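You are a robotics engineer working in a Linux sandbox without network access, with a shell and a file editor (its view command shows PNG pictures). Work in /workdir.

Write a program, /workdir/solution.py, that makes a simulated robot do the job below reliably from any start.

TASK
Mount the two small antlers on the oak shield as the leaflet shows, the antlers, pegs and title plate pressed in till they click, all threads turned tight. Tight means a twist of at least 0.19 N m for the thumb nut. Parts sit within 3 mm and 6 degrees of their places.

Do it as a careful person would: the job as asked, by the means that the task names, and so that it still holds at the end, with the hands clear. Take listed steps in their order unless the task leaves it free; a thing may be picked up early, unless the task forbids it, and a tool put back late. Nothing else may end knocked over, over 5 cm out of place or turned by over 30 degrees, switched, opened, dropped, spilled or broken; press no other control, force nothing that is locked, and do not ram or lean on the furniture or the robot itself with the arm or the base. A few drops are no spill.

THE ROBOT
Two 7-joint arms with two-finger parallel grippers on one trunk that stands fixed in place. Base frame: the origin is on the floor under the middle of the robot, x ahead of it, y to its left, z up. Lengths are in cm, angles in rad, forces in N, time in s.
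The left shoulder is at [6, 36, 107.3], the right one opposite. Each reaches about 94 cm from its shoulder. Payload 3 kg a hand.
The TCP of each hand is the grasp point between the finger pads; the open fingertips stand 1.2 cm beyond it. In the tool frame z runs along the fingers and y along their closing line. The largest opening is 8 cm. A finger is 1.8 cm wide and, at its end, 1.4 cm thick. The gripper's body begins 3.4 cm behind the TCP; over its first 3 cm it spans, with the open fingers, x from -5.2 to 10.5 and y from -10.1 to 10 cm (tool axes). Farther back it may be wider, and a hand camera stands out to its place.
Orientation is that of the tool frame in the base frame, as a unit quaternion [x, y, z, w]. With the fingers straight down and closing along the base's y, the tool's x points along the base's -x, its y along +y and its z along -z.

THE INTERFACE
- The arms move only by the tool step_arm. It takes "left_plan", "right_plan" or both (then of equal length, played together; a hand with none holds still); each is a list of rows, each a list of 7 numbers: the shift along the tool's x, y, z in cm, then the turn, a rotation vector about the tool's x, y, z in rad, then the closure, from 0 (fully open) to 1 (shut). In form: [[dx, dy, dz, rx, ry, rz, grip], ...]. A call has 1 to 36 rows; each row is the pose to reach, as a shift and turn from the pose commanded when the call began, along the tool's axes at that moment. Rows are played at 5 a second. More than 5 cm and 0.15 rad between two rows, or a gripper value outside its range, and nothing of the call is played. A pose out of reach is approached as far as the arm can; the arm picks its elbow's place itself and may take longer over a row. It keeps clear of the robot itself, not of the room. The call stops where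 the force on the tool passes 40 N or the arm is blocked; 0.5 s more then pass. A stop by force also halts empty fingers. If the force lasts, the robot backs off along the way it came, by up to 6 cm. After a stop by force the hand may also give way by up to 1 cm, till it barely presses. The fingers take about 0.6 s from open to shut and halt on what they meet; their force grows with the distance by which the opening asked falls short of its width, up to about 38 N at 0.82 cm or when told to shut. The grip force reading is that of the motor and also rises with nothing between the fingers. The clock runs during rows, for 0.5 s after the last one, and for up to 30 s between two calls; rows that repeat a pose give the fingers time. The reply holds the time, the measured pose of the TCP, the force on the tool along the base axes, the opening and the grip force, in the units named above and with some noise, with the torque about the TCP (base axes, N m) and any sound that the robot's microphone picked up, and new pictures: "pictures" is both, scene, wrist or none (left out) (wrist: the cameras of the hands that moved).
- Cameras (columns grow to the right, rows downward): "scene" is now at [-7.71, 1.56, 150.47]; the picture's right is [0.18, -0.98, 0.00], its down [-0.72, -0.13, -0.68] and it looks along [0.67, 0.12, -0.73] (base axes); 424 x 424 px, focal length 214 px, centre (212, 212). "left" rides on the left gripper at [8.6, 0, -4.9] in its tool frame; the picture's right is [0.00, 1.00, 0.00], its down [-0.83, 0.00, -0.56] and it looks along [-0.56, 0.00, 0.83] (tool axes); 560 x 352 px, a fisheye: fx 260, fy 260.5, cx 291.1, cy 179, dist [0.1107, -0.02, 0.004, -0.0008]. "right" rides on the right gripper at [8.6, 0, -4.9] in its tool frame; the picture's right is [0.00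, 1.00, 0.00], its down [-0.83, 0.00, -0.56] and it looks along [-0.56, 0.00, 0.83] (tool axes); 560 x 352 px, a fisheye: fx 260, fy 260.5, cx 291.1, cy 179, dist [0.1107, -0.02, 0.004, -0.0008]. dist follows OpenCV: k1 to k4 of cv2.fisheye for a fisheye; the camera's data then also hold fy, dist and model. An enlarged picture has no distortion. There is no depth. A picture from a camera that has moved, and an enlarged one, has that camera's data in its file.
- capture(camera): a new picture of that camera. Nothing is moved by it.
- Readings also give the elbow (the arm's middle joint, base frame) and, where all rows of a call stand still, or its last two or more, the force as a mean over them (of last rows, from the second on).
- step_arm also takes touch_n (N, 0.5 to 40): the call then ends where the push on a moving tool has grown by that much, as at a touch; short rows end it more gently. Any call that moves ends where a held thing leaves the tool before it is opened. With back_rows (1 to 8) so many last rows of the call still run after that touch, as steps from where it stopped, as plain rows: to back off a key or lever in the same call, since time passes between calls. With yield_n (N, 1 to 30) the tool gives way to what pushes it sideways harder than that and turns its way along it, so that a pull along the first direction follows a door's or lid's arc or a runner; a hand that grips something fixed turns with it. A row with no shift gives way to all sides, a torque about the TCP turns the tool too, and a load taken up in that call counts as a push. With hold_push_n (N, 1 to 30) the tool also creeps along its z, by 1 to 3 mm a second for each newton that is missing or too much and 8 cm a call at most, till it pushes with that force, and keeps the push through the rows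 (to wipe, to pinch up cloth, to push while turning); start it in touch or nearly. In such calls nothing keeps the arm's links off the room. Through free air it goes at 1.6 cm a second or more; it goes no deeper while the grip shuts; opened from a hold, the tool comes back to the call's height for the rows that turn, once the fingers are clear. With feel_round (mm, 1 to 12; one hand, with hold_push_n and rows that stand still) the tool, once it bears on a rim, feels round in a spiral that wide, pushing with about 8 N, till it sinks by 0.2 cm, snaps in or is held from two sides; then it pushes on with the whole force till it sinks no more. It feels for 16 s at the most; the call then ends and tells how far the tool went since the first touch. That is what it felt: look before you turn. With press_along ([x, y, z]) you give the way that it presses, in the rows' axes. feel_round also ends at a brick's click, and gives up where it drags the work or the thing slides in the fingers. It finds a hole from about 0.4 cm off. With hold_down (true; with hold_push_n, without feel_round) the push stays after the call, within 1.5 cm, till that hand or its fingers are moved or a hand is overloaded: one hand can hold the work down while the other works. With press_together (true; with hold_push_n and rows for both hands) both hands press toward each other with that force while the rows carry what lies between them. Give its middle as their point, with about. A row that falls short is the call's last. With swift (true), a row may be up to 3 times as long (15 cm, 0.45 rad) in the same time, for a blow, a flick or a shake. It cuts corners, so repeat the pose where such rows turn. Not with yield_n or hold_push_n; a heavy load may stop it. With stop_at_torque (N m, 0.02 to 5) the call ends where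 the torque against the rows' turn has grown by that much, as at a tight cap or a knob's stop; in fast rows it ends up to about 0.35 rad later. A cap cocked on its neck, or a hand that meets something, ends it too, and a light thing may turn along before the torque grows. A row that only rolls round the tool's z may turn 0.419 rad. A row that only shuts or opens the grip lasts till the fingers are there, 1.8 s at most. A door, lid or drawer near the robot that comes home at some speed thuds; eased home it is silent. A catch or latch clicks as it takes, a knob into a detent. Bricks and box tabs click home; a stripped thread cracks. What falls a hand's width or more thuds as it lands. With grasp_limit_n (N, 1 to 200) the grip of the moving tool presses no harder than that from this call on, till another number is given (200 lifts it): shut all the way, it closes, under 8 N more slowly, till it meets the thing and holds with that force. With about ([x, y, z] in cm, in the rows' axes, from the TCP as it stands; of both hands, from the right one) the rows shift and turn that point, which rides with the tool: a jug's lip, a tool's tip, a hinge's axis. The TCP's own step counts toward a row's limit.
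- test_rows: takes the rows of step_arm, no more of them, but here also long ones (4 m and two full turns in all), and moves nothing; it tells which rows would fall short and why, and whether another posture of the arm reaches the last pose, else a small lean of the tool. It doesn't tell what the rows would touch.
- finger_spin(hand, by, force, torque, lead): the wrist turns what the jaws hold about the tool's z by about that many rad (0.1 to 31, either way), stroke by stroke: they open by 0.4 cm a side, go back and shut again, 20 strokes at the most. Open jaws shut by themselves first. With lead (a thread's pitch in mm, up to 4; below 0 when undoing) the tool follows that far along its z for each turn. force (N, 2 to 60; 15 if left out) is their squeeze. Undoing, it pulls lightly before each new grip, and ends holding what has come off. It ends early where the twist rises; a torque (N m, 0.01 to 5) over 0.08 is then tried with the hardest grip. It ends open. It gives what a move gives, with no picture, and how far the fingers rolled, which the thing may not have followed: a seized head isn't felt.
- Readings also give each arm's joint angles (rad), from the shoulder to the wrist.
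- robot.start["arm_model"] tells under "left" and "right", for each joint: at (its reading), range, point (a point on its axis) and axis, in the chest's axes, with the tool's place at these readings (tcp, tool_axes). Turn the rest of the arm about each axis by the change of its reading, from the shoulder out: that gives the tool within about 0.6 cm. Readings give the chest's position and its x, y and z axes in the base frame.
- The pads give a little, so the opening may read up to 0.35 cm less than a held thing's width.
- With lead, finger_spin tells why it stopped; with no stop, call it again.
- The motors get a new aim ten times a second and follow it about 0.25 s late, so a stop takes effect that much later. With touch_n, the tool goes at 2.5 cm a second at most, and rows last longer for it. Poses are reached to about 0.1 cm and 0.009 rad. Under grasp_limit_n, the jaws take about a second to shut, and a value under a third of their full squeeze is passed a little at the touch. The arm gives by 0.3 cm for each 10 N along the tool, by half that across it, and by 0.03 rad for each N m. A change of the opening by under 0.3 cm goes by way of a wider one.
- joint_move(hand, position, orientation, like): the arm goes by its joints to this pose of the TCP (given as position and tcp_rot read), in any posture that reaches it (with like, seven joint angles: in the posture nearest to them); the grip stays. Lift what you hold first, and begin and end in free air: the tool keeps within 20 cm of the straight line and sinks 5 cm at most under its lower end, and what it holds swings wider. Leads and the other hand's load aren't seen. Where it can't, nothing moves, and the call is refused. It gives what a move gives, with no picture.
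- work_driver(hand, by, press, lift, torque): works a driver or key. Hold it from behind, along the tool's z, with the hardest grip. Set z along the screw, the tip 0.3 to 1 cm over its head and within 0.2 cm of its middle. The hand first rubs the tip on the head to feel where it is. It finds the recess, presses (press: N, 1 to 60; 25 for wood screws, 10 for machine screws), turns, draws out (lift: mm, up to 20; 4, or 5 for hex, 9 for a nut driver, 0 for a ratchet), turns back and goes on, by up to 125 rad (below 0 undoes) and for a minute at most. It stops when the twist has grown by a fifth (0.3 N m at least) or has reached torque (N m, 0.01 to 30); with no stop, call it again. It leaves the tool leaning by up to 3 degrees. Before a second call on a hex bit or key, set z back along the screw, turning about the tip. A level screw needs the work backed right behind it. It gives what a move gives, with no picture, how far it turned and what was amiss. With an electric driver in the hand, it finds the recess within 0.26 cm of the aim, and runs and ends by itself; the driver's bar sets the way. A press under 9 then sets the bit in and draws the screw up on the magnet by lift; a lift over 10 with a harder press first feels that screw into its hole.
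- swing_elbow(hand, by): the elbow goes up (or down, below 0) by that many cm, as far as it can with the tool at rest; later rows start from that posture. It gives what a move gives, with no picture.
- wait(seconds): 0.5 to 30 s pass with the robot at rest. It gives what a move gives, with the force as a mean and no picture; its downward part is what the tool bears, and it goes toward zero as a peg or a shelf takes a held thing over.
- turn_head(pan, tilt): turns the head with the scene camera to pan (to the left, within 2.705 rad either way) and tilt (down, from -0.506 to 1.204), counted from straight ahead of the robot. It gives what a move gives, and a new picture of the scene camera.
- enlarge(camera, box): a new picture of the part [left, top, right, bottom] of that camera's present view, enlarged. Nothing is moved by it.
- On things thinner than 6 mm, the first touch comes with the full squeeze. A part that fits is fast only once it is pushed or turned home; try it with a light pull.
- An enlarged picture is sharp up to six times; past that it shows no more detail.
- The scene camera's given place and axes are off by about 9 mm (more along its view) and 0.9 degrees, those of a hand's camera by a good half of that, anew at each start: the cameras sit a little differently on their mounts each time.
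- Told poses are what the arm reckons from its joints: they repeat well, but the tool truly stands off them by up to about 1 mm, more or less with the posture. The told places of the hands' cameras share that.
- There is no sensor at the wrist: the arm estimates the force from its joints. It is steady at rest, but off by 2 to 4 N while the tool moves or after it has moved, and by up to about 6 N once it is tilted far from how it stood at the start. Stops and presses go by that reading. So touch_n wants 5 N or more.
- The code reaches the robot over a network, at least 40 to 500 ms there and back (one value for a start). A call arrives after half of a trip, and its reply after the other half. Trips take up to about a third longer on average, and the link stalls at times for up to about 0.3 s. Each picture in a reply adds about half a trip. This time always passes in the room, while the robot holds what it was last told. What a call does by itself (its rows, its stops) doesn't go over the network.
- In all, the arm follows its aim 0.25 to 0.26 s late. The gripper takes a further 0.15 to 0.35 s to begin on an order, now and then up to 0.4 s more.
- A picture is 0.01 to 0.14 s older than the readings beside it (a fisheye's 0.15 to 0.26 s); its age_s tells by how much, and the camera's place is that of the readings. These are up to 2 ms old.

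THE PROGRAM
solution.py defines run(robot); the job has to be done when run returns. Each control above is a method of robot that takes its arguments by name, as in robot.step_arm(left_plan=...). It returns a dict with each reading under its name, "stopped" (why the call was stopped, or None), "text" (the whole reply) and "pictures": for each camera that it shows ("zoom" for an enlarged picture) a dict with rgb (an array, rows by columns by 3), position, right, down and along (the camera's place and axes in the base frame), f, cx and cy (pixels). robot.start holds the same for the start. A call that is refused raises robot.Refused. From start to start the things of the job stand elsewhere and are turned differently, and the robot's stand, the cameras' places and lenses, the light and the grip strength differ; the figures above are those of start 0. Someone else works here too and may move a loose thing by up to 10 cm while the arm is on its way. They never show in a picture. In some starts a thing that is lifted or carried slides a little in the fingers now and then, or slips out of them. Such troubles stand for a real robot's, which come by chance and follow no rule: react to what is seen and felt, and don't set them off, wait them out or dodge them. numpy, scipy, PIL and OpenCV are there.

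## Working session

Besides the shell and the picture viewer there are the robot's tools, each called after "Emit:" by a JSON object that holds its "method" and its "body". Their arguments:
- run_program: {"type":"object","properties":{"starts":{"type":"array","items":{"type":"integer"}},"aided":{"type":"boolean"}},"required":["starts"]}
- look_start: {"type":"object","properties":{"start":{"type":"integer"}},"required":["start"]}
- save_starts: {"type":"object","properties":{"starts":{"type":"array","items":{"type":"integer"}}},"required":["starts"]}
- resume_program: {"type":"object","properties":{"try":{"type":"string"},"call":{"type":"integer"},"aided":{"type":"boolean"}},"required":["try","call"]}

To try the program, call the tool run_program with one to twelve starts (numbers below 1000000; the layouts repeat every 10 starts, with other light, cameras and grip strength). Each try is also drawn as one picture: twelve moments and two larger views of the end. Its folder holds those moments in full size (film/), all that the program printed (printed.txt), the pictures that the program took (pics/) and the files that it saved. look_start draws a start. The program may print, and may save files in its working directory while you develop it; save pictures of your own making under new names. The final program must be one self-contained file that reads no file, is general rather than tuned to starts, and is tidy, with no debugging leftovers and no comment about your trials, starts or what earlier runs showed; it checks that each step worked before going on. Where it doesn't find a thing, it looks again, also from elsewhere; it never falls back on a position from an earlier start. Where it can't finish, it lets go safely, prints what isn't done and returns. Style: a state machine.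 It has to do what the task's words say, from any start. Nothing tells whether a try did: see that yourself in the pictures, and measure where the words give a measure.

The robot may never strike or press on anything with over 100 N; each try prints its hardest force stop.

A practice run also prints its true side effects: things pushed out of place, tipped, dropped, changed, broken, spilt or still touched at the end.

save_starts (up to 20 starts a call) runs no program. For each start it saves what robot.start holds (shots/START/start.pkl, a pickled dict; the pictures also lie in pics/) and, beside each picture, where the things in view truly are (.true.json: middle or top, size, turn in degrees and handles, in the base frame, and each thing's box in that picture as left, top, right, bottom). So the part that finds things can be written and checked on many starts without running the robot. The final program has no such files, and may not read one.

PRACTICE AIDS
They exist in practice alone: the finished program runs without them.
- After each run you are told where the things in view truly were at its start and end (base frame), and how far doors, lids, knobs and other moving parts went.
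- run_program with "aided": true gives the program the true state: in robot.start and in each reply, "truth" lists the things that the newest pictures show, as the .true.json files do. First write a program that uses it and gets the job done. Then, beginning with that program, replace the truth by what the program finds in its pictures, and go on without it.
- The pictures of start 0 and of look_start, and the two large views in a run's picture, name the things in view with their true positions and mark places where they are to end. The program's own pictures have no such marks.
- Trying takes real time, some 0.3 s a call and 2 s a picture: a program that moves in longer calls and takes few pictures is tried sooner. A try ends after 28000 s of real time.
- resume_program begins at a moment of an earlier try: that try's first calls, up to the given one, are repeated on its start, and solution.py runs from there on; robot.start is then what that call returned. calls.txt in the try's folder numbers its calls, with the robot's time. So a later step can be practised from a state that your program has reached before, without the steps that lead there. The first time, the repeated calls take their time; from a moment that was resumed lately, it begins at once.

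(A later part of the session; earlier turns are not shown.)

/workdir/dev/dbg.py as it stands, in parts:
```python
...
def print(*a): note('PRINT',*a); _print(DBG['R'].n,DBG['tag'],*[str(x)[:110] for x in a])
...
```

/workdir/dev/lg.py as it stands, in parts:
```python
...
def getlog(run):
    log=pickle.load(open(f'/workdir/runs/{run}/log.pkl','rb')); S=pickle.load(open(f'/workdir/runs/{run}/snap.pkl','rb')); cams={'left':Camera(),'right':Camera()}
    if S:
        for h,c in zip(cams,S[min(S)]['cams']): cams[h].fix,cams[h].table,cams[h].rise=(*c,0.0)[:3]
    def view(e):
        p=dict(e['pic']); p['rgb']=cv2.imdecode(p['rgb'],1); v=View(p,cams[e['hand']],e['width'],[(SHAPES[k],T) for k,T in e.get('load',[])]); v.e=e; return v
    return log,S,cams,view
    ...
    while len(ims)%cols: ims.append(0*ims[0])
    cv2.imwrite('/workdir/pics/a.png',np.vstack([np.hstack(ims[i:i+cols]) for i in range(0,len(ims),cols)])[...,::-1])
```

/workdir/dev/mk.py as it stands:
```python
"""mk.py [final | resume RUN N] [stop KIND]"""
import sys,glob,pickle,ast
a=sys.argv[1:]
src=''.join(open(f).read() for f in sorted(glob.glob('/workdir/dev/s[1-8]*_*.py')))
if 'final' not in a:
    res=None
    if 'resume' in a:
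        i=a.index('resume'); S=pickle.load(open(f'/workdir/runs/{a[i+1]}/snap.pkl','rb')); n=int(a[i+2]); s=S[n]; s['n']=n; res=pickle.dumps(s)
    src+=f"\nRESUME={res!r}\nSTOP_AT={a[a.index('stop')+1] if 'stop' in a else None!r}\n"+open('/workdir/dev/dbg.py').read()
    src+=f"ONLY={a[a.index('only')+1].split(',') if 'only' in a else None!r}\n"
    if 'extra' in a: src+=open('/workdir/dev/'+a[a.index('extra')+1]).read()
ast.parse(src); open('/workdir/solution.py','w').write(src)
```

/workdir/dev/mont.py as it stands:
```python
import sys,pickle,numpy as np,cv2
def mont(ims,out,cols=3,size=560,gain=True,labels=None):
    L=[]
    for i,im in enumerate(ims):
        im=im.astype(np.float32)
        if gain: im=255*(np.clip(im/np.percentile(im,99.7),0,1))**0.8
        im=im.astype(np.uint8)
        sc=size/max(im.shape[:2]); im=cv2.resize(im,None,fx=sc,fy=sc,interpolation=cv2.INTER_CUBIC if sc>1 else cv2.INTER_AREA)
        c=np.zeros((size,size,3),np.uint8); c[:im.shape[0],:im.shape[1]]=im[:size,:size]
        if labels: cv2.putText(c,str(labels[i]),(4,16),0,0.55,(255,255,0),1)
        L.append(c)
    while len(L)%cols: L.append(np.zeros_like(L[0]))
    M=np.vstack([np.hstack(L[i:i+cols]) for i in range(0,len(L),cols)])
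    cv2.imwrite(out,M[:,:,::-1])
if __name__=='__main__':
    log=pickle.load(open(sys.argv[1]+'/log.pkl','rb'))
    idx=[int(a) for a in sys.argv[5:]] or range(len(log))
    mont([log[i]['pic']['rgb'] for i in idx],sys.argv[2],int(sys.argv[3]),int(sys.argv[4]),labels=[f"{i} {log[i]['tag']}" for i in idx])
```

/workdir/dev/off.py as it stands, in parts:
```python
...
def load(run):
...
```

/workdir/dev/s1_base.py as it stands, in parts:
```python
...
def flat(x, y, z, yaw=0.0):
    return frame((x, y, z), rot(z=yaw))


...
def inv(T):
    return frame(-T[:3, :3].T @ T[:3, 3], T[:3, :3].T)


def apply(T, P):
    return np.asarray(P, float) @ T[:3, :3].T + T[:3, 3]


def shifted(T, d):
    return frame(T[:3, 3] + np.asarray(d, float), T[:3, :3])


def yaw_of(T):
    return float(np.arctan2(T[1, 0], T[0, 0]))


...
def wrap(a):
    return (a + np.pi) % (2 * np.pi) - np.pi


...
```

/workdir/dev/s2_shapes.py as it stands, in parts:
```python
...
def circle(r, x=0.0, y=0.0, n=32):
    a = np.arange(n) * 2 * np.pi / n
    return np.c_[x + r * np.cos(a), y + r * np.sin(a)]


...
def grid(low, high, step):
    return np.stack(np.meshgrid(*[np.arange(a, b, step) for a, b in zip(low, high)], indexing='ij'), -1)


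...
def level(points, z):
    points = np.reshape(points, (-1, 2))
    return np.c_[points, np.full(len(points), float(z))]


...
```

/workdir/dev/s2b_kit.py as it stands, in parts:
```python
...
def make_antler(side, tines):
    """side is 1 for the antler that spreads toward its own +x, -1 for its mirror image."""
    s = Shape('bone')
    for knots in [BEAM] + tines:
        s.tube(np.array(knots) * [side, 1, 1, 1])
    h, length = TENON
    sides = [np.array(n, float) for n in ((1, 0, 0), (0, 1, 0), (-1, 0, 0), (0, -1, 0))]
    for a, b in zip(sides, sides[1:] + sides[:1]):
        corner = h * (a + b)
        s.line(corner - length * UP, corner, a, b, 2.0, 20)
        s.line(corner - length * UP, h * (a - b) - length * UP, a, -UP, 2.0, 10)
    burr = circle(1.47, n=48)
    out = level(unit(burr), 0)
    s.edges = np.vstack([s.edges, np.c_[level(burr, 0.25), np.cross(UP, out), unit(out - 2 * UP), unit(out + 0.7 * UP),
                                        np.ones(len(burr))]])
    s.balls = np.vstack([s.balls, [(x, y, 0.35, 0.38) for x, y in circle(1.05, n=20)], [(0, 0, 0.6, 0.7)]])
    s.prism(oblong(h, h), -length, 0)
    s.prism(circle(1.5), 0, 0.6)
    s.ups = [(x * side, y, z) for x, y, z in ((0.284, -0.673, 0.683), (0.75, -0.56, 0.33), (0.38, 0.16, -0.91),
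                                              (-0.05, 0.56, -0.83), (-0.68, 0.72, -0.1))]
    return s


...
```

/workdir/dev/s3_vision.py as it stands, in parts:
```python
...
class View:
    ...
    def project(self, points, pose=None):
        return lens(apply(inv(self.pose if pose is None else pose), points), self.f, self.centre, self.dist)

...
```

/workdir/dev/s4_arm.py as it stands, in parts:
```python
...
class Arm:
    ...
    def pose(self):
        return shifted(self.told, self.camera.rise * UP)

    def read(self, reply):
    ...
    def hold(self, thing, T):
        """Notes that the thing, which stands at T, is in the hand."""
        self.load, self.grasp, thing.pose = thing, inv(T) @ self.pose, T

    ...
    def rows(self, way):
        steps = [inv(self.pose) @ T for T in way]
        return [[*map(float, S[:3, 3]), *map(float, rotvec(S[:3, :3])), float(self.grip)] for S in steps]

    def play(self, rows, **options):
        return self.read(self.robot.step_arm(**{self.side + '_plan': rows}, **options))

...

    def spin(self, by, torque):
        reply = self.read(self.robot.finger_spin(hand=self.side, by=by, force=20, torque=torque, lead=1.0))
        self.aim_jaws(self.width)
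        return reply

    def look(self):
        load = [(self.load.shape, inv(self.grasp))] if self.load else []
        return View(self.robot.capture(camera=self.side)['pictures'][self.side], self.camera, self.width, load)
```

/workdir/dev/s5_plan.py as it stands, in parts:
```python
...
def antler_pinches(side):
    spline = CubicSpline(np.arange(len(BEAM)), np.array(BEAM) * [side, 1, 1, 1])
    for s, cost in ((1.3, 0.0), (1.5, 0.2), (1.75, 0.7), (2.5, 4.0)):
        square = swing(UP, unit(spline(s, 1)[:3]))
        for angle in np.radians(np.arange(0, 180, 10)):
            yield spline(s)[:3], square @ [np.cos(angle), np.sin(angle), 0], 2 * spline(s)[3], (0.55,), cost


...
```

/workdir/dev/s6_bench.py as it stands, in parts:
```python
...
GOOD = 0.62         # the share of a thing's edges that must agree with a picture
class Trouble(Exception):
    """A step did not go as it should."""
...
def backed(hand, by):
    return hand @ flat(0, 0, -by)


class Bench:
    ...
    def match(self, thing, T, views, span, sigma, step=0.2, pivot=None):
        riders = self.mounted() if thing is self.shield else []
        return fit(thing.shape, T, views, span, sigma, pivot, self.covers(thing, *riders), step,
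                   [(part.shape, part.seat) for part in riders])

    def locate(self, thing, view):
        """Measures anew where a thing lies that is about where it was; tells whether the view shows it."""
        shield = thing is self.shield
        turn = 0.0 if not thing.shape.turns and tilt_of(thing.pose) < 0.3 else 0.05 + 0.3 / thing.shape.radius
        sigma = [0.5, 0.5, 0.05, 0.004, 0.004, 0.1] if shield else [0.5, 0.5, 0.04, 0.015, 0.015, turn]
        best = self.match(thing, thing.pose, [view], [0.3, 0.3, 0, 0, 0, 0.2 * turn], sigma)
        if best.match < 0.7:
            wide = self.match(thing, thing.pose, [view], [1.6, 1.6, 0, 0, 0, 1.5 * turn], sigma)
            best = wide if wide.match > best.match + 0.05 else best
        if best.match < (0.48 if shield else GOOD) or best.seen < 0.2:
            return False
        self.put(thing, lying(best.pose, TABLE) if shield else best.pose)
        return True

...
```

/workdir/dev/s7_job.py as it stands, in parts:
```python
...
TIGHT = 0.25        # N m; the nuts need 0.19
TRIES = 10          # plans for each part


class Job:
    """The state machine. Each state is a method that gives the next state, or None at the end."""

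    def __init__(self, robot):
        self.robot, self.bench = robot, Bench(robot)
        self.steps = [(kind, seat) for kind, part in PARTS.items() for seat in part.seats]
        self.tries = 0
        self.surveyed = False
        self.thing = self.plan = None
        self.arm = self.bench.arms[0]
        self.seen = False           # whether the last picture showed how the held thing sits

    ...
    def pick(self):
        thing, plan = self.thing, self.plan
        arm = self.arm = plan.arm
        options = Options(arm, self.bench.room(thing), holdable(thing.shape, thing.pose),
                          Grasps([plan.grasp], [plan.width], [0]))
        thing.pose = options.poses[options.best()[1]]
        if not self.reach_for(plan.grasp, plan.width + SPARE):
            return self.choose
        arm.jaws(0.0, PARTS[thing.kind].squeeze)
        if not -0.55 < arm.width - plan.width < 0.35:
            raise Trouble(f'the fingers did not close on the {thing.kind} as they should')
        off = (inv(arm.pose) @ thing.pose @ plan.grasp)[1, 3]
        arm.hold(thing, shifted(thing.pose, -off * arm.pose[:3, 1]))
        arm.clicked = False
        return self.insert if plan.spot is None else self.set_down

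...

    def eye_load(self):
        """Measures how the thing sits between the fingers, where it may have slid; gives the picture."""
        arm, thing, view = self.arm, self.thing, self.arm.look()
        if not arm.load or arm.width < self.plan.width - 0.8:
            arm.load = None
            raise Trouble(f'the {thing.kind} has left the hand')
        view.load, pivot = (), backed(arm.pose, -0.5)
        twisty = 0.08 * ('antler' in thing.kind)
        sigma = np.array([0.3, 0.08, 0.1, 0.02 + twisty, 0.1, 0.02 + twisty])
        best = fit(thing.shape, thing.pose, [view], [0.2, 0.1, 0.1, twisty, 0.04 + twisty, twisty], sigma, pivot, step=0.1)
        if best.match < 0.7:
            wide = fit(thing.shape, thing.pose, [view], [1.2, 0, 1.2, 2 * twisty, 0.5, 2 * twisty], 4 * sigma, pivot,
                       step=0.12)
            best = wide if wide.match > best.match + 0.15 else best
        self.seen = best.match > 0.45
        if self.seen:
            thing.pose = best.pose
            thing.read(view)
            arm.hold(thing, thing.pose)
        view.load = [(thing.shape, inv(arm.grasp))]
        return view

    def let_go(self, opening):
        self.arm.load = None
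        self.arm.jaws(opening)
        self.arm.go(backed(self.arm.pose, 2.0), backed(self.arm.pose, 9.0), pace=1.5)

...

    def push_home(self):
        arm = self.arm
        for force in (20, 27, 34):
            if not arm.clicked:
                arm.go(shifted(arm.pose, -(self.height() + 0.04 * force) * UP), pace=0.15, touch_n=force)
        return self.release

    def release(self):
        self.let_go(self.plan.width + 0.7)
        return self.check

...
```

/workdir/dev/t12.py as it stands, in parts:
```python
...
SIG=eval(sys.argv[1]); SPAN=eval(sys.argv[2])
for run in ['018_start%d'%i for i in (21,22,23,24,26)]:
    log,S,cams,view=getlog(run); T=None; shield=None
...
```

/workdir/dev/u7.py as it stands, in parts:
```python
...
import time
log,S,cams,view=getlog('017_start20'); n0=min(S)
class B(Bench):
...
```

```bash
cd /workdir/dev; python3 - <<'E'
import re
p='s7_job.py'; s=open(p).read()
a=s.index("    def eye_load(self):"); b=s.index("    def let_go(self")
s=s[:a]+'''    def eye_load(self):
        """Measures how the thing sits between the fingers, where it may have slid; gives the picture."""
        arm, thing, view = self.arm, self.thing, self.arm.look()
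        if not arm.load or arm.width < self.plan.width - 0.8:
            arm.load = None
            raise Trouble(f'the {thing.kind} has left the hand')
        view.load, pivot, taken = (), backed(arm.pose, -0.55), arm.pose @ inv(self.taken)
        bent = 'antler' in thing.kind
        best = self.bench.match(thing, taken, [view], *(BENT_HOLD if bent else FLAT_HOLD), 0.1, pivot)
        if bent or best.match < 0.7:
            wide = self.bench.match(thing, taken, [view], *(BENT_SLIP if bent else FLAT_SLIP), 0.12, pivot)
            if wide.match > best.match + (0.1 if bent else 0.15):
                best, self.taken = wide, inv(wide.pose) @ arm.pose
        self.seen = best.match > (GOOD if bent else 0.45)
        if self.seen:
            thing.pose = best.pose
            if thing.read(view) or not bent:
                self.taken = inv(thing.pose) @ arm.pose
            arm.hold(thing, thing.pose)
        view.load = [(thing.shape, inv(arm.grasp))]
        return view

'''+s[b:]
s=s.replace("""TRIES = 10          # plans for each part
""","""TRIES = 10          # plans for each part

# How far a held thing is looked for along and about the tool's axes, and how far off it is expected to be
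FLAT_HOLD = (0.2, 0.1, 0.1, 0.0, 0.04, 0.0), (0.3, 0.08, 0.1, 0.02, 0.1, 0.02)
FLAT_SLIP = (1.2, 0.0, 1.2, 0.0, 0.5, 0.0), (1.2, 0.3, 0.4, 0.08, 0.4, 0.08)
BENT_HOLD = (0.1, 0.1, 0.1, 0.04, 0.08, 0.04), (0.1, 0.08, 0.1, 0.04, 0.06, 0.04)
BENT_SLIP = (0.5, 0.0, 0.5, 0.12, 0.45, 0.12), (0.3, 0.1, 0.3, 0.1, 0.4, 0.1)
""")
s=s.replace("""        self.seen = False           # whether""","""        self.taken = None           # the tool's pose in the held thing's frame, as it was grasped or last slid
        self.seen = False           # whether""")
s=s.replace("""        arm.clicked = False
        return self.insert if""","""        arm.clicked, self.taken = False, arm.grasp
        return self.insert if""")
a=s.index("    def push_home(self):"); b=s.index("    def release(self")
s=s[:a]+'''    def push_home(self):
        """Pushes harder and harder, with a slight rocking, till the part clicks."""
        arm = self.arm
        for force, sway in ((10, 0.0), (16, 0.0), (16, 0.15), (24, 0.15), (30, 0.0)):
            if arm.load and not arm.clicked:
                arm.push(force, sway)
        return self.release

'''+s[b:]
open(p,'w').write(s)
p='s4_arm.py'; s=open(p).read()
s=s.replace('''    def spin(self, by''','''    def push(self, force, sway=0.0):
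        """Pushes straight down for a moment, while the hand goes once round a circle of the radius sway."""
        down = [float(v) for v in -self.pose[2, :3]]
        way = [shifted(self.pose, step) for step in level(circle(sway, n=6), 0)] + [self.pose] * 2
        return self.play(self.rows(way), hold_push_n=force, press_along=down)

    def spin(self, by''')
open(p,'w').write(s)
p='s2b_kit.py'; s=open(p).read()
s=s.replace("""((0.284, -0.673, 0.683), (0.75, -0.56, 0.33), (0.38, 0.16, -0.91),
                                              (-0.05, 0.56, -0.83), (-0.68, 0.72, -0.1))]""","""((0.305, -0.657, 0.69), (0.68, -0.6, 0.43), (0.38, 0.17, -0.91),
                                              (-0.05, 0.55, -0.83), (-0.74, 0.67, -0.03))]""")
open(p,'w').write(s)
p='s6_bench.py'; s=open(p).read()
s=s.replace("""        sigma = [0.5, 0.5, 0.05, 0.004, 0.004, 0.1] if shield else [0.5, 0.5, 0.04, 0.015, 0.015, turn]
""","""        tilt = 0.004 if shield else 0.04 if 'antler' in thing.kind else 0.015
        sigma = [0.5, 0.5, 0.04, tilt, tilt, turn]
""")
open(p,'w').write(s)
p='s5_plan.py'; s=open(p).read()
s=s.replace("((1.3, 0.0), (1.5, 0.2), (1.75, 0.7), (2.5, 4.0))","((1.3, 0.0), (1.5, 0.2), (1.75, 0.7), (2.0, 1.5), (2.25, 2.5), (2.6, 4.0))")
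open(p,'w').write(s)
E
cat > x4.py <<'E'

_seatings=seatings
def seatings(kind,T): return [T] if kind=='block' else _seatings(kind,T)
_survey=Job.survey
def survey(self):
    r=_survey(self); b=[t for t in self.bench.things if t.kind=='block'][0]
    tr=[t for t in self.robot.start['truth'] if 'block' in t['name']][0]
    if abs(wrap(yaw_of(b.pose)-np.radians(tr['yaw'])-PARITY))>1.5: b.pose=b.pose@flat(0,0,0,np.pi)
    return r
Job.survey=survey
E
cp x4.py x5.py; echo "PARITY=0" >> x4.py; echo "PARITY=np.pi" >> x5.py; python3 mk.py only pad,blo,for extra x5.py; ls /workdir/*.py
```

```text
/workdir/solution.py
/workdir/tab.py
```

Emit:
{"method": "run_program", "body": {"starts": [24,26,21], "aided": true}}

```text
start 24: the program ran to its end; ended at 239 s after 126 calls; force stops 0; side effects: none; picture: runs/025_start24/film.png
truly, at the start (base frame, cm): oak shield middle [75.2, 22.7, 77.5], turned 173.0 degrees; backing pad middle [58.6, 48.5, 75.8], turned -90.0 degrees; walnut block middle [76.7, 48.4, 75.7], turned -99.0 degrees; leather cover middle [67.6, 48.5, 75.8], turned -90.0 degrees; thick washer middle [63.5, 3.2, 76.5], turned 179.0 degrees; thick washer middle [63.4, -2.6, 76.5], turned 179.0 degrees; brass collar middle [63.2, -9.3, 76.6], turned 179.0 degrees; brass collar middle [63.1, -16.1, 76.6], turned 179.0 degrees; thumb nut middle [93.3, 24.7, 74.8], turned -96.0 degrees; thumb nut middle [76.3, -11.5, 74.8], turned -134.0 degrees; forked antler middle [91.3, 48.3, 74.9], turned -172.0 degrees; three-point antler middle [87.3, -10.3, 74.8], turned -8.0 degrees; title plate middle [68.9, -14.7, 75.6], turned -91.0 degrees; hanging peg middle [92.8, 12.1, 76.9], turned -25.0 degrees; hanging peg middle [55.4,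 -4.8, 76.9], turned 154.0 degrees; hanging peg middle [61.4, -22.8, 76.9], turned -119.0 degrees
truly, at the end (base frame, cm): oak shield middle [75.2, 22.7, 77.5], turned 173.0 degrees; backing pad middle [74.6, 17.3, 76.2], turned -7.0 degrees; walnut block middle [74.6, 17.4, 78.2], turned -7.0 degrees; leather cover middle [67.6, 48.5, 75.8], turned -90.0 degrees; thick washer middle [63.5, 3.2, 76.5], turned 179.0 degrees; thick washer middle [63.4, -2.6, 76.5], turned 179.0 degrees; brass collar middle [63.2, -9.3, 76.6], turned 179.0 degrees; brass collar middle [63.1, -16.1, 76.6], turned 179.0 degrees; thumb nut middle [93.3, 24.7, 74.8], turned -96.0 degrees; thumb nut middle [76.3, -11.5, 74.8], turned -134.0 degrees; forked antler middle [79.5, 10.3, 82.9], turned 173.0 degrees; three-point antler middle [87.3, -10.3, 74.8], turned -8.0 degrees; title plate middle [68.9, -14.7, 75.6], turned -91.0 degrees; hanging peg middle [92.8, 12.1, 76.9], turned -25.0 degrees; hanging peg middle [55.4, -4.8, 76.9], turned 154.0 degrees; hanging peg middle [61.4, -22.8, 76.9], turned -119.0 degrees
125 end.finish all parts are mounted
real 286 pics 46

start 26: the program ran to its end; ended at 354 s after 192 calls; force stops 0; side effects: none; picture: runs/025_start26/film.png
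truly, at the start (base frame, cm): oak shield middle [73.2, 21.3, 77.5], turned -90.0 degrees; backing pad middle [59.6, 48.5, 75.8], turned -90.0 degrees; walnut block middle [77.0, 51.2, 75.7], turned -93.0 degrees; leather cover middle [68.6, 48.6, 75.8], turned -90.0 degrees; thick washer middle [63.1, 2.5, 76.5], turned 180.0 degrees; thick washer middle [63.1, -3.3, 76.5], turned 180.0 degrees; brass collar middle [63.1, -10.0, 76.6], turned 180.0 degrees; brass collar middle [63.1, -16.8, 76.6], turned 180.0 degrees; thumb nut middle [90.8, 25.2, 74.8], turned 147.0 degrees; thumb nut middle [76.3, 2.6, 74.8], turned -160.0 degrees; forked antler middle [91.3, 48.3, 74.9], turned -172.0 degrees; three-point antler middle [87.3, -10.3, 74.8], turned -8.0 degrees; title plate middle [68.9, -15.3, 75.6], turned -90.0 degrees; hanging peg middle [56.8, -12.9, 76.9], turned -85.0 degrees; hanging peg middle [57.6, -20.9, 76.9], turned 7.0 degrees; hanging peg middle [76.3, -13.4, 76.9], turned -139.0 degrees
truly, at the end (base frame, cm): oak shield middle [73.2, 21.3, 77.5], turned -90.0 degrees; backing pad middle [78.7, 21.2, 76.2], turned -89.0 degrees; walnut block middle [78.7, 21.2, 78.2], turned 90.0 degrees; leather cover middle [68.6, 48.6, 75.8], turned -90.0 degrees; thick washer middle [63.1, 2.5, 76.5], turned 180.0 degrees; thick washer middle [63.1, -3.3, 76.5], turned 180.0 degrees; brass collar middle [63.1, -10.0, 76.6], turned 180.0 degrees; brass collar middle [63.1, -16.8, 76.6], turned 180.0 degrees; thumb nut middle [90.8, 25.2, 74.8], turned 147.0 degrees; thumb nut middle [76.3, 2.6, 74.8], turned -160.0 degrees; forked antler middle [84.5, 43.0, 77.0], turned 86.0 degrees; three-point antler middle [87.3, -10.3, 74.8], turned -8.0 degrees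; title plate middle [68.9, -15.3, 75.6], turned -90.0 degrees; hanging peg middle [56.8, -12.9, 76.9], turned -85.0 degrees; hanging peg middle [57.6, -20.9, 76.9], turned 7.0 degrees; hanging peg middle [76.3, -13.4, 76.9], turned -139.0 degrees
103 forked.insert insert: stopped in row 15 (left hand): the held thing left the tool; the commanded pose is now the measured on
191 forked.finish not mounted: forked antler
real 371 pics 66

start 21: the program ran to its end; ended at 458 s after 234 calls; force stops 0; side effects: none; picture: runs/025_start21/film.png
truly, at the start (base frame, cm): oak shield middle [81.3, 17.2, 77.5], turned -87.0 degrees; backing pad middle [61.1, 41.3, 75.8], turned -87.0 degrees; walnut block middle [78.4, 42.3, 75.7], turned -86.0 degrees; leather cover middle [70.0, 41.7, 75.8], turned -87.0 degrees; thick washer middle [63.1, -2.5, 76.5], turned 180.0 degrees; thick washer middle [63.1, -8.3, 76.5], turned 180.0 degrees; brass collar middle [63.1, -15.0, 76.6], turned 180.0 degrees; brass collar middle [63.1, -21.8, 76.6], turned 180.0 degrees; thumb nut middle [64.0, 24.1, 74.8], turned 166.0 degrees; thumb nut middle [82.3, -2.3, 74.8], turned 9.0 degrees; forked antler middle [91.3, 43.3, 74.9], turned -172.0 degrees; three-point antler middle [87.3, -15.3, 74.8], turned -8.0 degrees; title plate middle [74.4, -21.2, 75.0], turned 26.0 degrees; hanging peg middle [58.1, 1.2, 76.9], turned -157.0 degrees; hanging peg middle [69.6, -27.2, 76.9], turned -122.0 degrees; hanging peg middle [74.4, -1.8, 76.9], turned 162.0 degrees
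truly, at the end (base frame, cm): oak shield middle [75.6, 19.3, 77.5], turned -108.0 degrees; backing pad middle [80.9, 17.8, 76.2], turned 72.0 degrees; walnut block middle [80.8, 17.8, 78.2], turned 72.0 degrees; leather cover middle [70.0, 41.7, 75.8], turned -87.0 degrees; thick washer middle [63.1, -2.5, 76.5], turned 180.0 degrees; thick washer middle [63.1, -8.3, 76.5], turned 180.0 degrees; brass collar middle [63.1, -15.0, 76.6], turned 180.0 degrees; brass collar middle [63.1, -21.8, 76.6], turned 180.0 degrees; thumb nut middle [60.1, 20.1, 74.8], turned 167.0 degrees; thumb nut middle [67.8, 5.1, 74.8], turned -36.0 degrees; forked antler middle [93.9, 15.8, 77.2], turned -169.0 degrees; three-point antler middle [85.2, -23.5, 74.9], turned -52.0 degrees; title plate middle [74.4, -21.2, 75.0], turned 26.0 degrees; hanging peg middle [58.1, 1.2, 76.9], turned -157.0 degrees; hanging peg middle [69.6, -27.2, 76.9], turned -122.0 degrees; hanging peg middle [62.5, 5.2, 76.9], turned 147.0 degrees
144 forked.insert insert: the forked antler has left the hand
233 forked.finish not mounted: forked antler
real 502 pics 81
```

```bash
cd /workdir/runs; for r in 025_start24 025_start26 025_start21; do echo "#### $r"; awk '/forked.choose/{f=1} f' $r/trace.txt | grep -v multi | cut -c1-260 | head -60; done
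```

```text
#### 025_start24
 101 == forked.choose tries 0 t None
 101    plan left 1.1 w 2.18 at [86.77 54.54 75.76] G [-0.3   0.16  2.77] [-0.03  0.48 -0.88] spot None 0.8 s
 101 == forked.pick tries 0 t None
 103       fit forked antler m0.89 s1.00 d [-0.02 -0.02 -0.  ] [ 0.3  0.3 -0. ] 
 104     l {'touch_n': 8} [85.77 51.26 80.91] w 3.27 F [-1.5  0.1 -0.5] Tz 0.11 
 105       fit forked antler m0.91 s0.97 d [-0.04  0.03 -0.01] [-0.1  0.  -0.1] 
 106     l {'touch_n': 8} [86.71 52.52 77.67] w 3.27 F [-0.7  0.4  0.6] Tz 0.11 
 107       fit forked antler m0.92 s0.81 d [ 0.12 -0.08 -0.  ] [-1.  -0.9 -0.4] 
 108     l {'touch_n': 8} [86.81 52.53 77.56] w 3.27 F [-1.2 -0.5 -0.3] Tz 0.14 
 109     l {'grasp_limit_n': 200} [86.8  52.54 77.58] w 2.3 F [-0.8  0.  -0.1] Tz 0.07 
 109 == forked.insert tries 0 t 206.9
 111       fit forked antler m0.85 s0.74 d [-0.02 -0.   -0.19] [1.2 0.  0.2] 
 111       fit forked antler m0.85 s0.75 d [-0.04 -0.06 -0.24] [ 1.6 -0.2  0.1] 
 111       fit shield m0.78 s0.66 d [-0.02  0.08 -0.01] [ 0.  -0.  -0.1] err [ 0.02  0.11 -0.01] tilt 0.0/0
 114     l {'touch_n': 6} [77.16 16.9  82.86] w 2.3 F [ 1.2 -0.8  2.1] Tz -0.1 
 115       fit forked antler m0.84 s0.16 d [ 0.01  0.02 -0.05] [-0.1  0.4  0.3] 
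 115       fit forked antler m0.83 s0.16 d [-0.04 -0.07 -0.11] [ 0.2  0.1 -0.1] 
 115       fit shield m0.67 s0.43 d [-0.06  0.03  0.  ] [-0.  -0.2  0.2] err [-0.04  0.15  0.  ] tilt 0.2/0
 115       fit shield m0.67 s0.43 d [-0.06  0.03  0.  ] [-0.  -0.2  0.2] err [-0.04  0.15  0.  ] tilt 0.2/0
 115 == forked.push_home tries 0 t None
 116     l {'hold_push_n': 10} [77.2  16.91 82.69] w 2.3 F [-1.9 -0.6  9.4] Tz 0.02 
 117     l {'hold_push_n': 16} [77.22 16.92 82.68] w 2.3 F [-1.7 -0.7 14.3] Tz -0.08 
 118     l {'hold_push_n': 16} [77.32 16.91 82.69] w 2.3 F [-3.7 -0.4 16.2] Tz -0.09 
 119     l {'hold_push_n': 24} [77.32 16.92 82.68] w 2.3 F [-3.3 -1.6 21.6] Tz -0.06 
 120     l {'hold_push_n': 30} [77.33 16.92 82.68] w 2.3 F [-6.5 -1.4 30. ] Tz -0.06 
 120 == forked.release tries 0 t 229.3
 121     l {'grasp_limit_n': 200.0} [77.32 16.92 82.7 ] w 2.9 F [ 1.2 -1.8  1.3] Tz -0.14 
 122 == forked.check tries 0 t 234.1
 123       fit shield m0.81 s0.44 d [ 0.14 -0.04 -0.03] [ 0.1  0.1 -0.6] err [ 0.12  0.11 -0.03] tilt 0.1/0
 123       fit forked antler m0.67 s0.51 d [ 0.23  0.05 -0.12] [-0.6  2.8  0.3] 
 123       fit forked antler m0.66 s0.50 d [ 0.23  0.05 -1.03] [-0.4  2.7  0.4] 
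 124       fit shield m0.81 s0.44 d [ 0.01 -0.01 -0.03] [0.1 0.1 0. ] err [ 0.12  0.1  -0.03] tilt 0.1/0
 124       fit forked antler m0.66 s0.51 d [ 0.21  0.02 -0.19] [-0.1  2.7  0.2] 
 124       fit forked antler m0.62 s0.50 d [ 0.21  0.02 -1.1 ] [-0.   2.6  0.2] 
 125       fit shield m0.81 s0.44 d [ 0.01 -0.   -0.03] [ 0.1  0.1 -0. ] err [ 0.12  0.1  -0.03] tilt 0.1/0
 125       fit forked antler m0.67 s0.51 d [ 0.22  0.04 -0.15] [-0.4  2.7  0.2] 
 125       fit forked antler m0.67 s0.49 d [ 0.22  0.03 -1.08] [-0.2  2.6  0.3] 
 125 == forked.done tries 0 t None
 125 == end.choose tries 0 t None
 125 == end.finish tries 0 t None
 125 PRINT all parts are mounted
#### 025_start26
  92 == forked.choose tries 0 t None
  92    plan left 1.2 w 2.18 at [86.77 54.57 75.75] G [-0.3   0.16  2.77] [-0.03  0.48 -0.88] spot None 0.8 s
  92 == forked.pick tries 0 t None
  94       fit forked antler m0.93 s1.00 d [ 0.04 -0.06  0.  ] [ 0.1  0.  -0.1] 
  95     l {'touch_n': 8} [85.82 51.39 80.79] w 3.28 F [ 1.2  0.2 -1.1] Tz 0.29 
  96       fit forked antler m0.92 s0.98 d [-0.05  0.04 -0.01] [ 0.  -0.  -0.1] 
  97     l {'touch_n': 8} [86.69 52.55 77.58] w 3.28 F [ 0.6 -0.6 -1.8] Tz 0.45 
  98       fit forked antler m0.93 s0.81 d [ 0.06 -0.08 -0.  ] [-0.9 -0.6 -0.5] 
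  99     l {'touch_n': 8} [86.94 52.45 77.46] w 3.28 F [-1.  -0.7 -1.8] Tz 0.33 
 100     l {'touch_n': 8} [86.77 52.57 77.49] w 3.28 F [ 0.  -0.4 -2.5] Tz 0.34 
 101     l {'touch_n': 8} [86.78 52.53 77.49] w 3.28 F [-0.7  0.3 -2.5] Tz 0.25 
 102     l {'grasp_limit_n': 200} [86.77 52.55 77.54] w 2.35 F [-0.7  1.2 -1.1] Tz 0.21 
 102 == forked.insert tries 0 t 200.8
 103     l {} [81.92 34.83 87.06] w 0.0 F [-2.8  0.5 -1.6] Tz 0.23 stopped in row 15 (left hand): the held thing left the tool; cp is now the measured one
 103 PRINT insert: stopped in row 15 (left hand): the held thing left the tool; the commanded pose is now the measured one
 103 == forked.recover tries 1 t 204.6
 104     l {'grasp_limit_n': 200.0} [81.97 34.94 87.13] w 1.01 F [-1.4 -0.9 -1.8] Tz 0.18 
 105 == forked.choose tries 1 t 208.6
 111    plan left 2.5 w 2.12 at [81.16 47.76 78.17] G [-1.02  0.83  2.57] [ 0.69 -0.09  0.72] spot [73.   62.5  77.86] 14.2 s
 111 == forked.pick tries 2 t None
 113       fit forked antler m0.87 s0.92 d [-0.   -0.08  0.  ] [ 0.6 -0.2 -0.5] 
 114     l {'touch_n': 8} [83.08 45.01 79.35] w 3.25 F [ 0.6  0.8 -1.6] Tz 0.25 
 115       fit forked antler m0.85 s0.87 d [ 0.01  0.07 -0.  ] [-0.5  0.2  0.4] 
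 116     l {'touch_n': 8} [82.83 46.4  76.24] w 3.25 F [ 0.2  0.5 -2.3] Tz 0.12 
 117       fit forked antler m0.83 s0.79 d [-0.09 -0.03  0.01] [ 0.3  0.2 -0.3] 
 118     l {'grasp_limit_n': 200} [82.84 46.39 76.24] w 2.16 F [ 0.3  0.3 -1.9] Tz 0.12 
 118 == forked.set_down tries 2 t 238.1
 120       fit forked antler m0.82 s0.78 d [-0.06  0.03  0.1 ] [ 1.  -0.7  1.4] 
 120       fit forked antler m0.45 s0.79 d [-0.08  0.25 -0.7 ] [-4.3  7.2  1.1] 
 120       fit cover m0.86 s0.43 d [ 0.15 -0.05 -0.02] [ 0.  -0.1  0.1] err [ 0.18 -0.07 -0.  ] tilt 0.3/0
 123     l {'touch_n': 5} [75.21 62.04 75.99] w 2.14 F [-0.3 -0.5 -2. ] Tz 0.05 stopped in row 11 (left hand): TOUCH
 124     l {'grasp_limit_n': 200.0} [75.26 62.05 76.05] w 2.83 F [-0.9 -0.8  0.4] Tz 0.03 
 126       fit forked antler m0.79 s0.89 d [ 0.35 -0.01  0.  ] [ 1.3  1.  -1.3] 
 126 == forked.choose tries 3 t None
 126    plan left 0.6 w 2.18 at [73.34 62.63 77.97] G [-0.63  0.54  1.86] [ 0.58 -0.21  0.79] spot [78.   55.   77.86] 0.4 s
 126 == forked.pick tries 4 t None
 128       fit forked antler m0.96 s0.89 d [-0.02  0.    0.  ] [0.4 0.2 0.1] 
 129     l {'touch_n': 8} [75.53 61.64 79.84] w 3.23 F [-0.1 -0.2 -0.3] Tz 0.06 
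 130       fit forked antler m0.85 s0.86 d [-0.01  0.02  0.01] [-0.4  0.6  0.2] 
 131     l {'touch_n': 8} [74.76 62.25 76.64] w 3.23 F [-0.6  0.2 -1.3] Tz 0.14 
 132       fit forked antler m0.82 s0.82 d [-0.1  0.  -0. ] [ 0.4  0.7 -0.3] 
 133     l {'touch_n': 8} [74.56 62.26 76.63] w 3.23 F [-0.3  0.2 -1.1] Tz 0.17 
 134     l {'grasp_limit_n': 200} [74.57 62.25 76.65] w 2.33 F [-0.7  0.5 -1.2] Tz 0.15 
 134 == forked.set_down tries 4 t 263.1
 136       fit forked antler m0.80 s0.81 d [-0.01 -0.05  0.17] [ 0.3 -1.5  0.2] 
 136       fit forked antler m0.80 s0.79 d [-0.   -0.08  0.15] [ 0.3 -1.5  0. ] 
 136       fit cover m0.89 s0.95 d [ 0.09 -0.05  0.02] [-0.3 -0.1 -0.1] err [ 0.12 -0.07  0.03] tilt 0.3/0
 139     l {'touch_n': 5} [79.11 54.06 76.37] w 2.33 F [0.  0.3 2.8] Tz -0.05 
 140     l {'grasp_limit_n': 200.0} [79.13 54.04 76.37] w 2.83 F [ 1.5 -0.6 -0.2] Tz -0.05 
 142       fit forked antler m0.95 s0.85 d [ 0.3  -0.07  0.  ] [1.8 0.5 1.2] 
 142 == forked.choose tries 5 t None
 142    plan left 0.6 w 2.18 at [78.26 54.76 78.01] G [-0.63  0.54  1.86] [ 0.58 -0.21  0.79] spot [78.   47.5  77.86] 0.4 s
 142 == forked.pick tries 6 t None
 144       fit forked antler m0.92 s0.90 d [-0.01 -0.01  0.  ] [ 0.3 -0.2 -0.3] 
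 145     l {'touch_n': 8} [79.74 52.89 79.86] w 3.23 F [-0.2 -1.  -2.2] Tz 0.1 
 146       fit forked antler m0.86 s0.87 d [ 0.01 -0.    0.01] [-0.3  0.5  0.3] 
 147     l {'touch_n': 8} [79.27 53.71 76.57] w 3.23 F [ 0.8 -0.9 -1.8] Tz 0.09 
 148       fit forked antler m0.82 s0.82 d [-0.14 -0.12  0.01] [ 0.8  0.2 -1.8] 
 149     l {'grasp_limit_n': 200} [79.27 53.71 76.58] w 2.31 F [ 0.6 -1.  -1.5] Tz 0.1 
 149 == forked.set_down tries 6 t 286.2
#### 025_start21
 119 == forked.choose tries 0 t None
 119    plan left 1.1 w 2.18 at [86.67 49.7  75.72] G [-0.32  0.2   2.79] [ 0.01  0.41 -0.91] spot None 1.0 s
 119 == forked.pick tries 0 t None
 121       fit forked antler m0.91 s1.00 d [ 0.03 -0.04  0.  ] [0.1 0.4 0.2] 
 122     l {'touch_n': 8} [85.93 46.29 80.78] w 3.28 F [ 0.  -1.2  2.7] Tz 0.13 
 123       fit forked antler m0.91 s0.92 d [-0.03 -0.02 -0.  ] [-0.3  0.2 -0.7] 
 124     l {'touch_n': 8} [86.69 47.6  77.55] w 3.28 F [ 1.6 -2.4  2.1] Tz 0.2 
 125       fit forked antler m0.91 s0.76 d [ 0.06 -0.02 -0.  ] [-0.2 -0.5 -0.2] 
 126     l {'grasp_limit_n': 200} [86.72 47.59 77.68] w 2.26 F [ 2.6 -1.9  5.6] Tz 0.17 
 126 == forked.insert tries 0 t 245.6
 128       fit forked antler m0.96 s0.71 d [ 0.04 -0.02 -0.53] [-1.4  4.2 -0.3] 
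 128       fit forked antler m0.97 s0.72 d [ 0.12 -0.04 -0.65] [-1.6  4.9 -0.5] 
 128       fit shield m0.83 s0.56 d [-0.11  0.08 -0.01] [-0.1  0.   0.1] err [-0.03  0.15 -0.01] tilt 0.1/0
 131       fit forked antler m0.94 s0.70 d [ 0.08 -0.   -0.52] [-1.7  4.2 -0.1] 
 131       fit forked antler m0.94 s0.72 d [ 0.13 -0.   -0.6 ] [-1.8  4.8 -0.1] 
 131       fit shield m0.81 s0.58 d [ 0.03  0.02 -0.  ] [-0.1  0.  -0.3] err [-0.01  0.16 -0.  ] tilt 0.1/0
 134     l {'touch_n': 6} [81.83 20.43 82.97] w 2.22 F [ 0.9 -0.3  2.5] Tz -0.11 
 135       fit forked antler m0.83 s0.14 d [ 0.    0.04 -0.07] [-0.5  0.5  0.3] 
 135       fit forked antler m0.88 s0.14 d [ 0.25 -0.13 -0.89] [-1.3  7.  -1.2] 
 135       fit shield m0.70 s0.43 d [-0.03 -0.07  0.01] [-0.  -0.   0.3] err [-0.04  0.09  0.01] tilt 0.0/0
 135       fit shield m0.71 s0.43 d [-0.02 -0.07  0.  ] [-0.  -0.   0.4] err [-0.03  0.09  0.  ] tilt 0.0/0
 137       fit forked antler m0.96 s0.70 d [ 0.07  0.04 -0.5 ] [-1.7  4.1  0.1] 
 137       fit forked antler m0.97 s0.72 d [ 0.13  0.05 -0.58] [-1.8  4.7  0.1] 
 137       fit shield m0.80 s0.66 d [-0.01  0.02 -0.  ] [-0.  -0.  -0.1] err [-0.05  0.11 -0.  ] tilt 0.0/0
 140     l {'touch_n': 6} [81.82 20.39 84.55] w 2.22 F [ 0.4 -1.4  2.2] Tz 0.0 stopped in row 5 (left hand): TOUCH
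 141     l {'hold_push_n': 8.0, 'feel_round': 3.0} [81.66 20.41 82.85] w 2.22 F [-0.7 -2.9  2.5] Tz -0.1 the left tool went since the first touch: [-0.14, 0.06, 0.02] | stopped in row 3 (left hand): it sank and bears again, or is held from two sides; cp is now
 142       fit forked antler m0.79 s0.15 d [-0.01  0.06 -0.12] [-0.7  0.6  0.4] 
 142       fit forked antler m0.79 s0.15 d [ 0.12  0.02 -0.48] [-1.   3.3 -0. ] 
 142       fit shield m0.65 s0.43 d [-0.31 -0.09  0.01] [-0.2 -0.   1.1] err [-0.26  0.22  0.01] tilt 0.2/0
 142       fit shield m0.67 s0.43 d [-0.1   0.   -0.01] [-0.2  0.  -0.6] err [-0.05  0.31 -0.01] tilt 0.2/0
 143     l {} [81.66 20.43 85.83] w 0.0 F [-0.5 -0.3  0.6] Tz -0.14 stopped in row 4 (left hand): the held thing left the tool; cp is now the measured one
 144 PRINT insert: the forked antler has left the hand
 144 == forked.recover tries 1 t None
 145     l {'grasp_limit_n': 200.0} [81.66 20.43 85.83] w 1.01 F [0.  0.  0.2] Tz -0.21 
 146 == forked.choose tries 1 t 289.7
 152    plan right 1.8 w 2.4 at [82.32 -2.25 73.96] G [0.15 0.   1.57] [-0.34  0.   -0.94] spot [67.6  5.2 74. ] 16.0 s
 152 == forked.pick tries 2 t None
 157       fit nut m0.96 s1.00 d [-0.11 -0.07  0.  ] [-0.  0. -0.] err [-0.1  -0.01 -0.04] tilt 0.1/0
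 158     r {'touch_n': 8} [81.07 -2.89 78.95] w 3.51 F [ 2.9  0.7 -1.5] Tz 0.01 
 159       fit nut m0.92 s1.00 d [-0.03 -0.02  0.  ] [-0.   0.1 -0. ] err [-0.12 -0.03 -0.04] tilt 0.1/0
 160     r {'touch_n': 8} [82.   -2.41 75.57] w 3.51 F [2.2 0.8 0.7] Tz -0.02 
 161       fit nut m0.89 s1.00 d [-0.02  0.02  0.  ] [-0.   0.1  0. ] err [-0.15 -0.02 -0.04] tilt 0.2/0
 162     r {'grasp_limit_n': 20} [82.   -2.41 75.56] w 2.46 F [2.  0.9 0.5] Tz -0.05 
 162 == forked.set_down tries 2 t 328.5
 164       fit nut m0.93 s0.87 d [ 0.05 -0.04  0.03] [ 0.1  0.7 -0. ] err [-0.15  0.01 -0.01] tilt 0.8/2
 164       fit washer m0.99 s0.98 d [-0.06 -0.01  0.02] [-0.1  0.2 -0. ] err [-0.09 -0.07  0.05] tilt 0.2/0
 164       fit peg m0.00 s0.00 d [0. 0. 0.] [0. 0. 0.] err [ 0.02 -0.02 -0.01] tilt 0.1/0
 164       fit peg m0.76 s1.00 d [-0.08 -0.03 -0.  ] [0.1 0.2 0. ] err [-0.12 -0.02 -0.04] tilt 0.1/0
 167     r {'touch_n': 5} [67.44  5.27 75.55] w 2.46 F [2.6 1.5 0.2] Tz -0.15 stopped in row 10 (right hand): TOUCH
 168     r {'grasp_limit_n': 200.0} [67.44  5.27 75.55] w 3.16 F [ 2.9  1.5 -0.2] Tz -0.14 
 170       fit nut m0.98 s1.00 d [ 0.12 -0.06  0.  ] [0. 0. 0.] err [-0.08  0.04  0.  ] tilt 0.1/0
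 170 == forked.choose tries 3 t None
 170    plan right 0.3 w 2.18 at [ 82.67 -21.65  75.72] G [0.41 0.03 2.66] [-0.18  0.72 -0.67] spot [ 75.1  -14.8   75.74] 1.3 s
 170 == forked.pick tries 4 t None
 172       fit three-point antler m0.99 s0.98 d [0.09 0.01 0.  ] [-0.4 -0.1  0. ] 
 173     r {'touch_n': 8} [ 82.39 -19.87  81.25] w 3.24 F [ 3.2 -0.6 -1.7] Tz -0.05 
 174       fit three-point antler m0.97 s0.93 d [ 0.01 -0.01 -0.  ] [ 0.3 -0.4 -0.1] 
 175     r {'touch_n': 8} [ 82.84 -19.69  77.66] w 3.24 F [1.6 0.9 0.5] Tz -0.12 
 176     r {'touch_n': 8} [ 82.79 -19.81  77.74] w 3.24 F [0.9 0.9 0. ] Tz -0.18 
 177       fit three-point antler m0.88 s0.95 d [0.16 0.24 0.  ] [ 1.4 -1.4  0.4] 
```

```bash
cd /workdir; cat tab.py; ls shots | head -50; python3 - <<'E'
import json,glob,os
for n in range(10):
    fs=sorted(glob.glob(f'/workdir/shots/{n}/pics/*.true.json'))
    d={}
    for f in fs:
        j=json.load(open(f)); j=j if isinstance(j,list) else j.get('things',j)
        for t in j: d.setdefault(t['name'],t)
    print(n,[(k[:14],d[k].get('yaw'),d[k]['centre'][:2]) for k in d if any(w in k for w in('shield','block','pad','cover'))])
E
```

```text
import json,pickle,sys
for s in sys.argv[1:]:
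    T={}
    for c in ['scene','left','right']:
        for t in json.load(open(f'shots/{s}/pics/000_{c}.true.json'))['things']:
            T[(t['name'],tuple(t['centre']))]=t
    d=pickle.load(open(f'shots/{s}/start.pkl','rb'))
    print('==',s,d['left_position'],d['right_position'],d['head pan, tilt'],d['chest position'])
    for k,t in T.items(): print('  ',t['name'],t['centre'],t['size'],t['yaw'],t['tilt'],t['foot_top_z'],{a:b for a,b in t.items() if a not in('name','centre','size','yaw','tilt','foot_top_z','box')})
0
1
2
3
4
5
6
7
8
9
0 [('oak shield', 88.0, [70.1, 26.6]), ('backing pad', -95.0, [61.8, 58.7]), ('walnut block', -88.0, [78.9, 53.0]), ('leather cover', -95.0, [70.7, 57.9])]
1 [('oak shield', -87.0, [81.3, 17.2]), ('backing pad', -87.0, [61.0, 41.3]), ('walnut block', -86.0, [78.4, 42.3]), ('leather cover', -87.0, [70.0, 41.8])]
2 [('oak shield', -85.0, [71.6, 24.2]), ('backing pad', -94.0, [62.4, 57.0]), ('walnut block', 90.0, [79.4, 61.0]), ('leather cover', -94.0, [71.4, 56.5])]
3 [('oak shield', -92.0, [71.6, 29.3]), ('backing pad', -81.0, [60.1, 55.2]), ('walnut block', 86.0, [78.2, 61.0]), ('leather cover', -81.0, [69.0, 56.6])]
4 [('oak shield', 173.0, [75.2, 22.8]), ('backing pad', -90.0, [58.6, 48.5]), ('walnut block', -99.0, [76.7, 48.4]), ('leather cover', -90.0, [67.6, 48.5])]
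5 [('oak shield', -90.0, [74.5, 17.2]), ('backing pad', -89.0, [61.1, 41.1]), ('walnut block', -92.0, [79.4, 44.5]), ('leather cover', -89.0, [70.1, 41.3])]
6 [('oak shield', -90.0, [73.2, 21.3]), ('backing pad', -90.0, [59.6, 48.5]), ('walnut block', -93.0, [77.0, 51.2]), ('leather cover', -90.0, [68.6, 48.6])]
7 [('oak shield', -87.0, [69.8, 19.1]), ('backing pad', -87.0, [59.7, 44.1]), ('walnut block', -92.0, [77.5, 42.3]), ('leather cover', -87.0, [68.7, 44.6])]
8 [('oak shield', -94.0, [77.3, 18.0]), ('backing pad', -91.0, [58.4, 46.9]), ('walnut block', -86.0, [77.0, 42.3]), ('leather cover', -91.0, [67.4, 46.7])]
9 [('oak shield', 85.0, [79.9, 21.0]), ('backing pad', -86.0, [60.3, 51.9]), ('walnut block', -95.0, [77.9, 48.6]), ('leather cover', -86.0, [69.3, 52.6])]
```

```bash
cd /workdir/dev; cat off.py | head -40; cat > t13.py <<'E'
from lg import *
ims=[]
for run in ['018_start%d'%i for i in (21,22,23,24,25,26)]+['017_start20','025_start24']:
    log,S,cams,view=getlog(run)
    es=[e for e in log if e['tag'].startswith('block.pick') and any(f[0]=='block' for f in e['fits'])]
    row=[]
    for e in es[:2]:
        v=view(e); f=[f for f in e['fits'] if f[0]=='block'][-1]; T=f[2]
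        tr=[t for t in e['truth'] if 'block' in t['name']][0]
        if abs(wrap(yaw_of(T)-np.radians(tr['yaw'])))>1.5: T=T@flat(0,0,0,np.pi)
        cells=level(grid((-3.2,-9),(3.2,9),0.025)[::-1,:,::-1],2.4)
        uv=v.project(apply(T,cells)).astype(np.float32).reshape(256,-1,2)
        im=cv2.remap(v.rgb,uv,None,cv2.INTER_CUBIC).astype(float); im=np.clip(im*150/np.median(im[60:200,100:600,0]),0,255).astype(np.uint8)
        cv2.putText(im,run[-2:]+f" {tr['yaw']}",(4,16),0,.55,(255,255,0),1); row.append(im)
    ims.append(np.hstack(row))
cv2.imwrite('/workdir/pics/a.png',np.vstack(ims)[...,::-1])
E
python3 t13.py
```

```text
"""offline helpers"""
import sys,pickle,glob,os
sys.path.insert(0,'/workdir/dev')
import numpy as np
np.set_printoptions(precision=3,suppress=True,linewidth=170)
for f in sorted(glob.glob('/workdir/dev/s[1-8]*_*.py')): exec(compile(open(f).read(),f,'exec'))
from mont import mont
def bright(im): 
    im=im.astype(np.float32); return (255*np.clip(im/np.percentile(im,99.7),0,1)**0.75).astype(np.uint8)
def draw(view,items,crop=None,zoom=1,covers=()):
    im=bright(view.rgb); im=cv2.resize(im,None,fx=zoom,fy=zoom,interpolation=cv2.INTER_CUBIC); U=[]
    for shape,T in items:
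        sg=Sight(view,shape,T,covers); sg.place(T,T); uv,n=sg.uv,sg.normal; U.append(uv)
        if not len(uv): continue
        off,tr=view.find_edges(uv,n,2.5)
        for u,o,t in zip(uv,off,tr): cv2.circle(im,tuple(int(a) for a in np.round(((u+.5)*zoom-.5)*4)),3,(0,255,255) if t>.5 and abs(o)<1.5 else (255,0,0),-1,cv2.LINE_AA,2)
    if crop and sum(map(len,U)):
        U=np.vstack(U)*zoom; c=(U.min(0)+U.max(0))/2; h=(U.max(0)-U.min(0)).max()*0.6
        im=im[max(0,int(c[1]-h)):int(c[1]+h),max(0,int(c[0]-h)):int(c[0]+h)]
    return im

KIND={'oak shield':'shield','backing pad':'pad','walnut block':'block','leather cover':'cover','thick washer':'washer','brass collar':'collar','thumb nut':'nut','title plate':'plate','hanging peg':'peg','drilled parts board':'board','forked antler':'forked antler','three-point antler':'three-point antler'}
def true_pose(t):
    k=KIND[t['name']]; y=np.radians(t['yaw']); c=t['centre']
    if k=='shield': return flat(c[0],c[1],74,y)@flat(0,-.77,0)
    if 'antler' in k:
        if t['tilt']>20:
            return flat(c[0]-(4.475 if k[0]=='f' else 4.45),c[1]+(6.35 if k[0]=='f' else -6.32),74,y)@frame((0,0,1.67),rot(y=-0.288*(-1 if k[0]=='f' else 1))@rot(x=-0.779))
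        return None
    return flat(c[0],c[1],c[2]-t['size'][2]/2 if k!='board' else 74,y)
def load(run):
    log=pickle.load(open(f'/workdir/runs/{run}/log.pkl','rb')); cams={'left':Camera(),'right':Camera()}
    V=[]; truth={}
    for e in log:
        if e['hand'] not in cams: continue
        v=View(e['pic'],cams[e['hand']],e.get('width') or 8.0); v.hand=e['hand']; v.tag=e['tag']; v.truth=e.get('truth'); V.append(v)
        for t in e.get('truth') or []:
            if t['name'] in KIND: truth[(t['name'],round(t['centre'][0]),round(t['centre'][1]))]=t
    return V,cams,list(truth.values())
def poses(tr):
```

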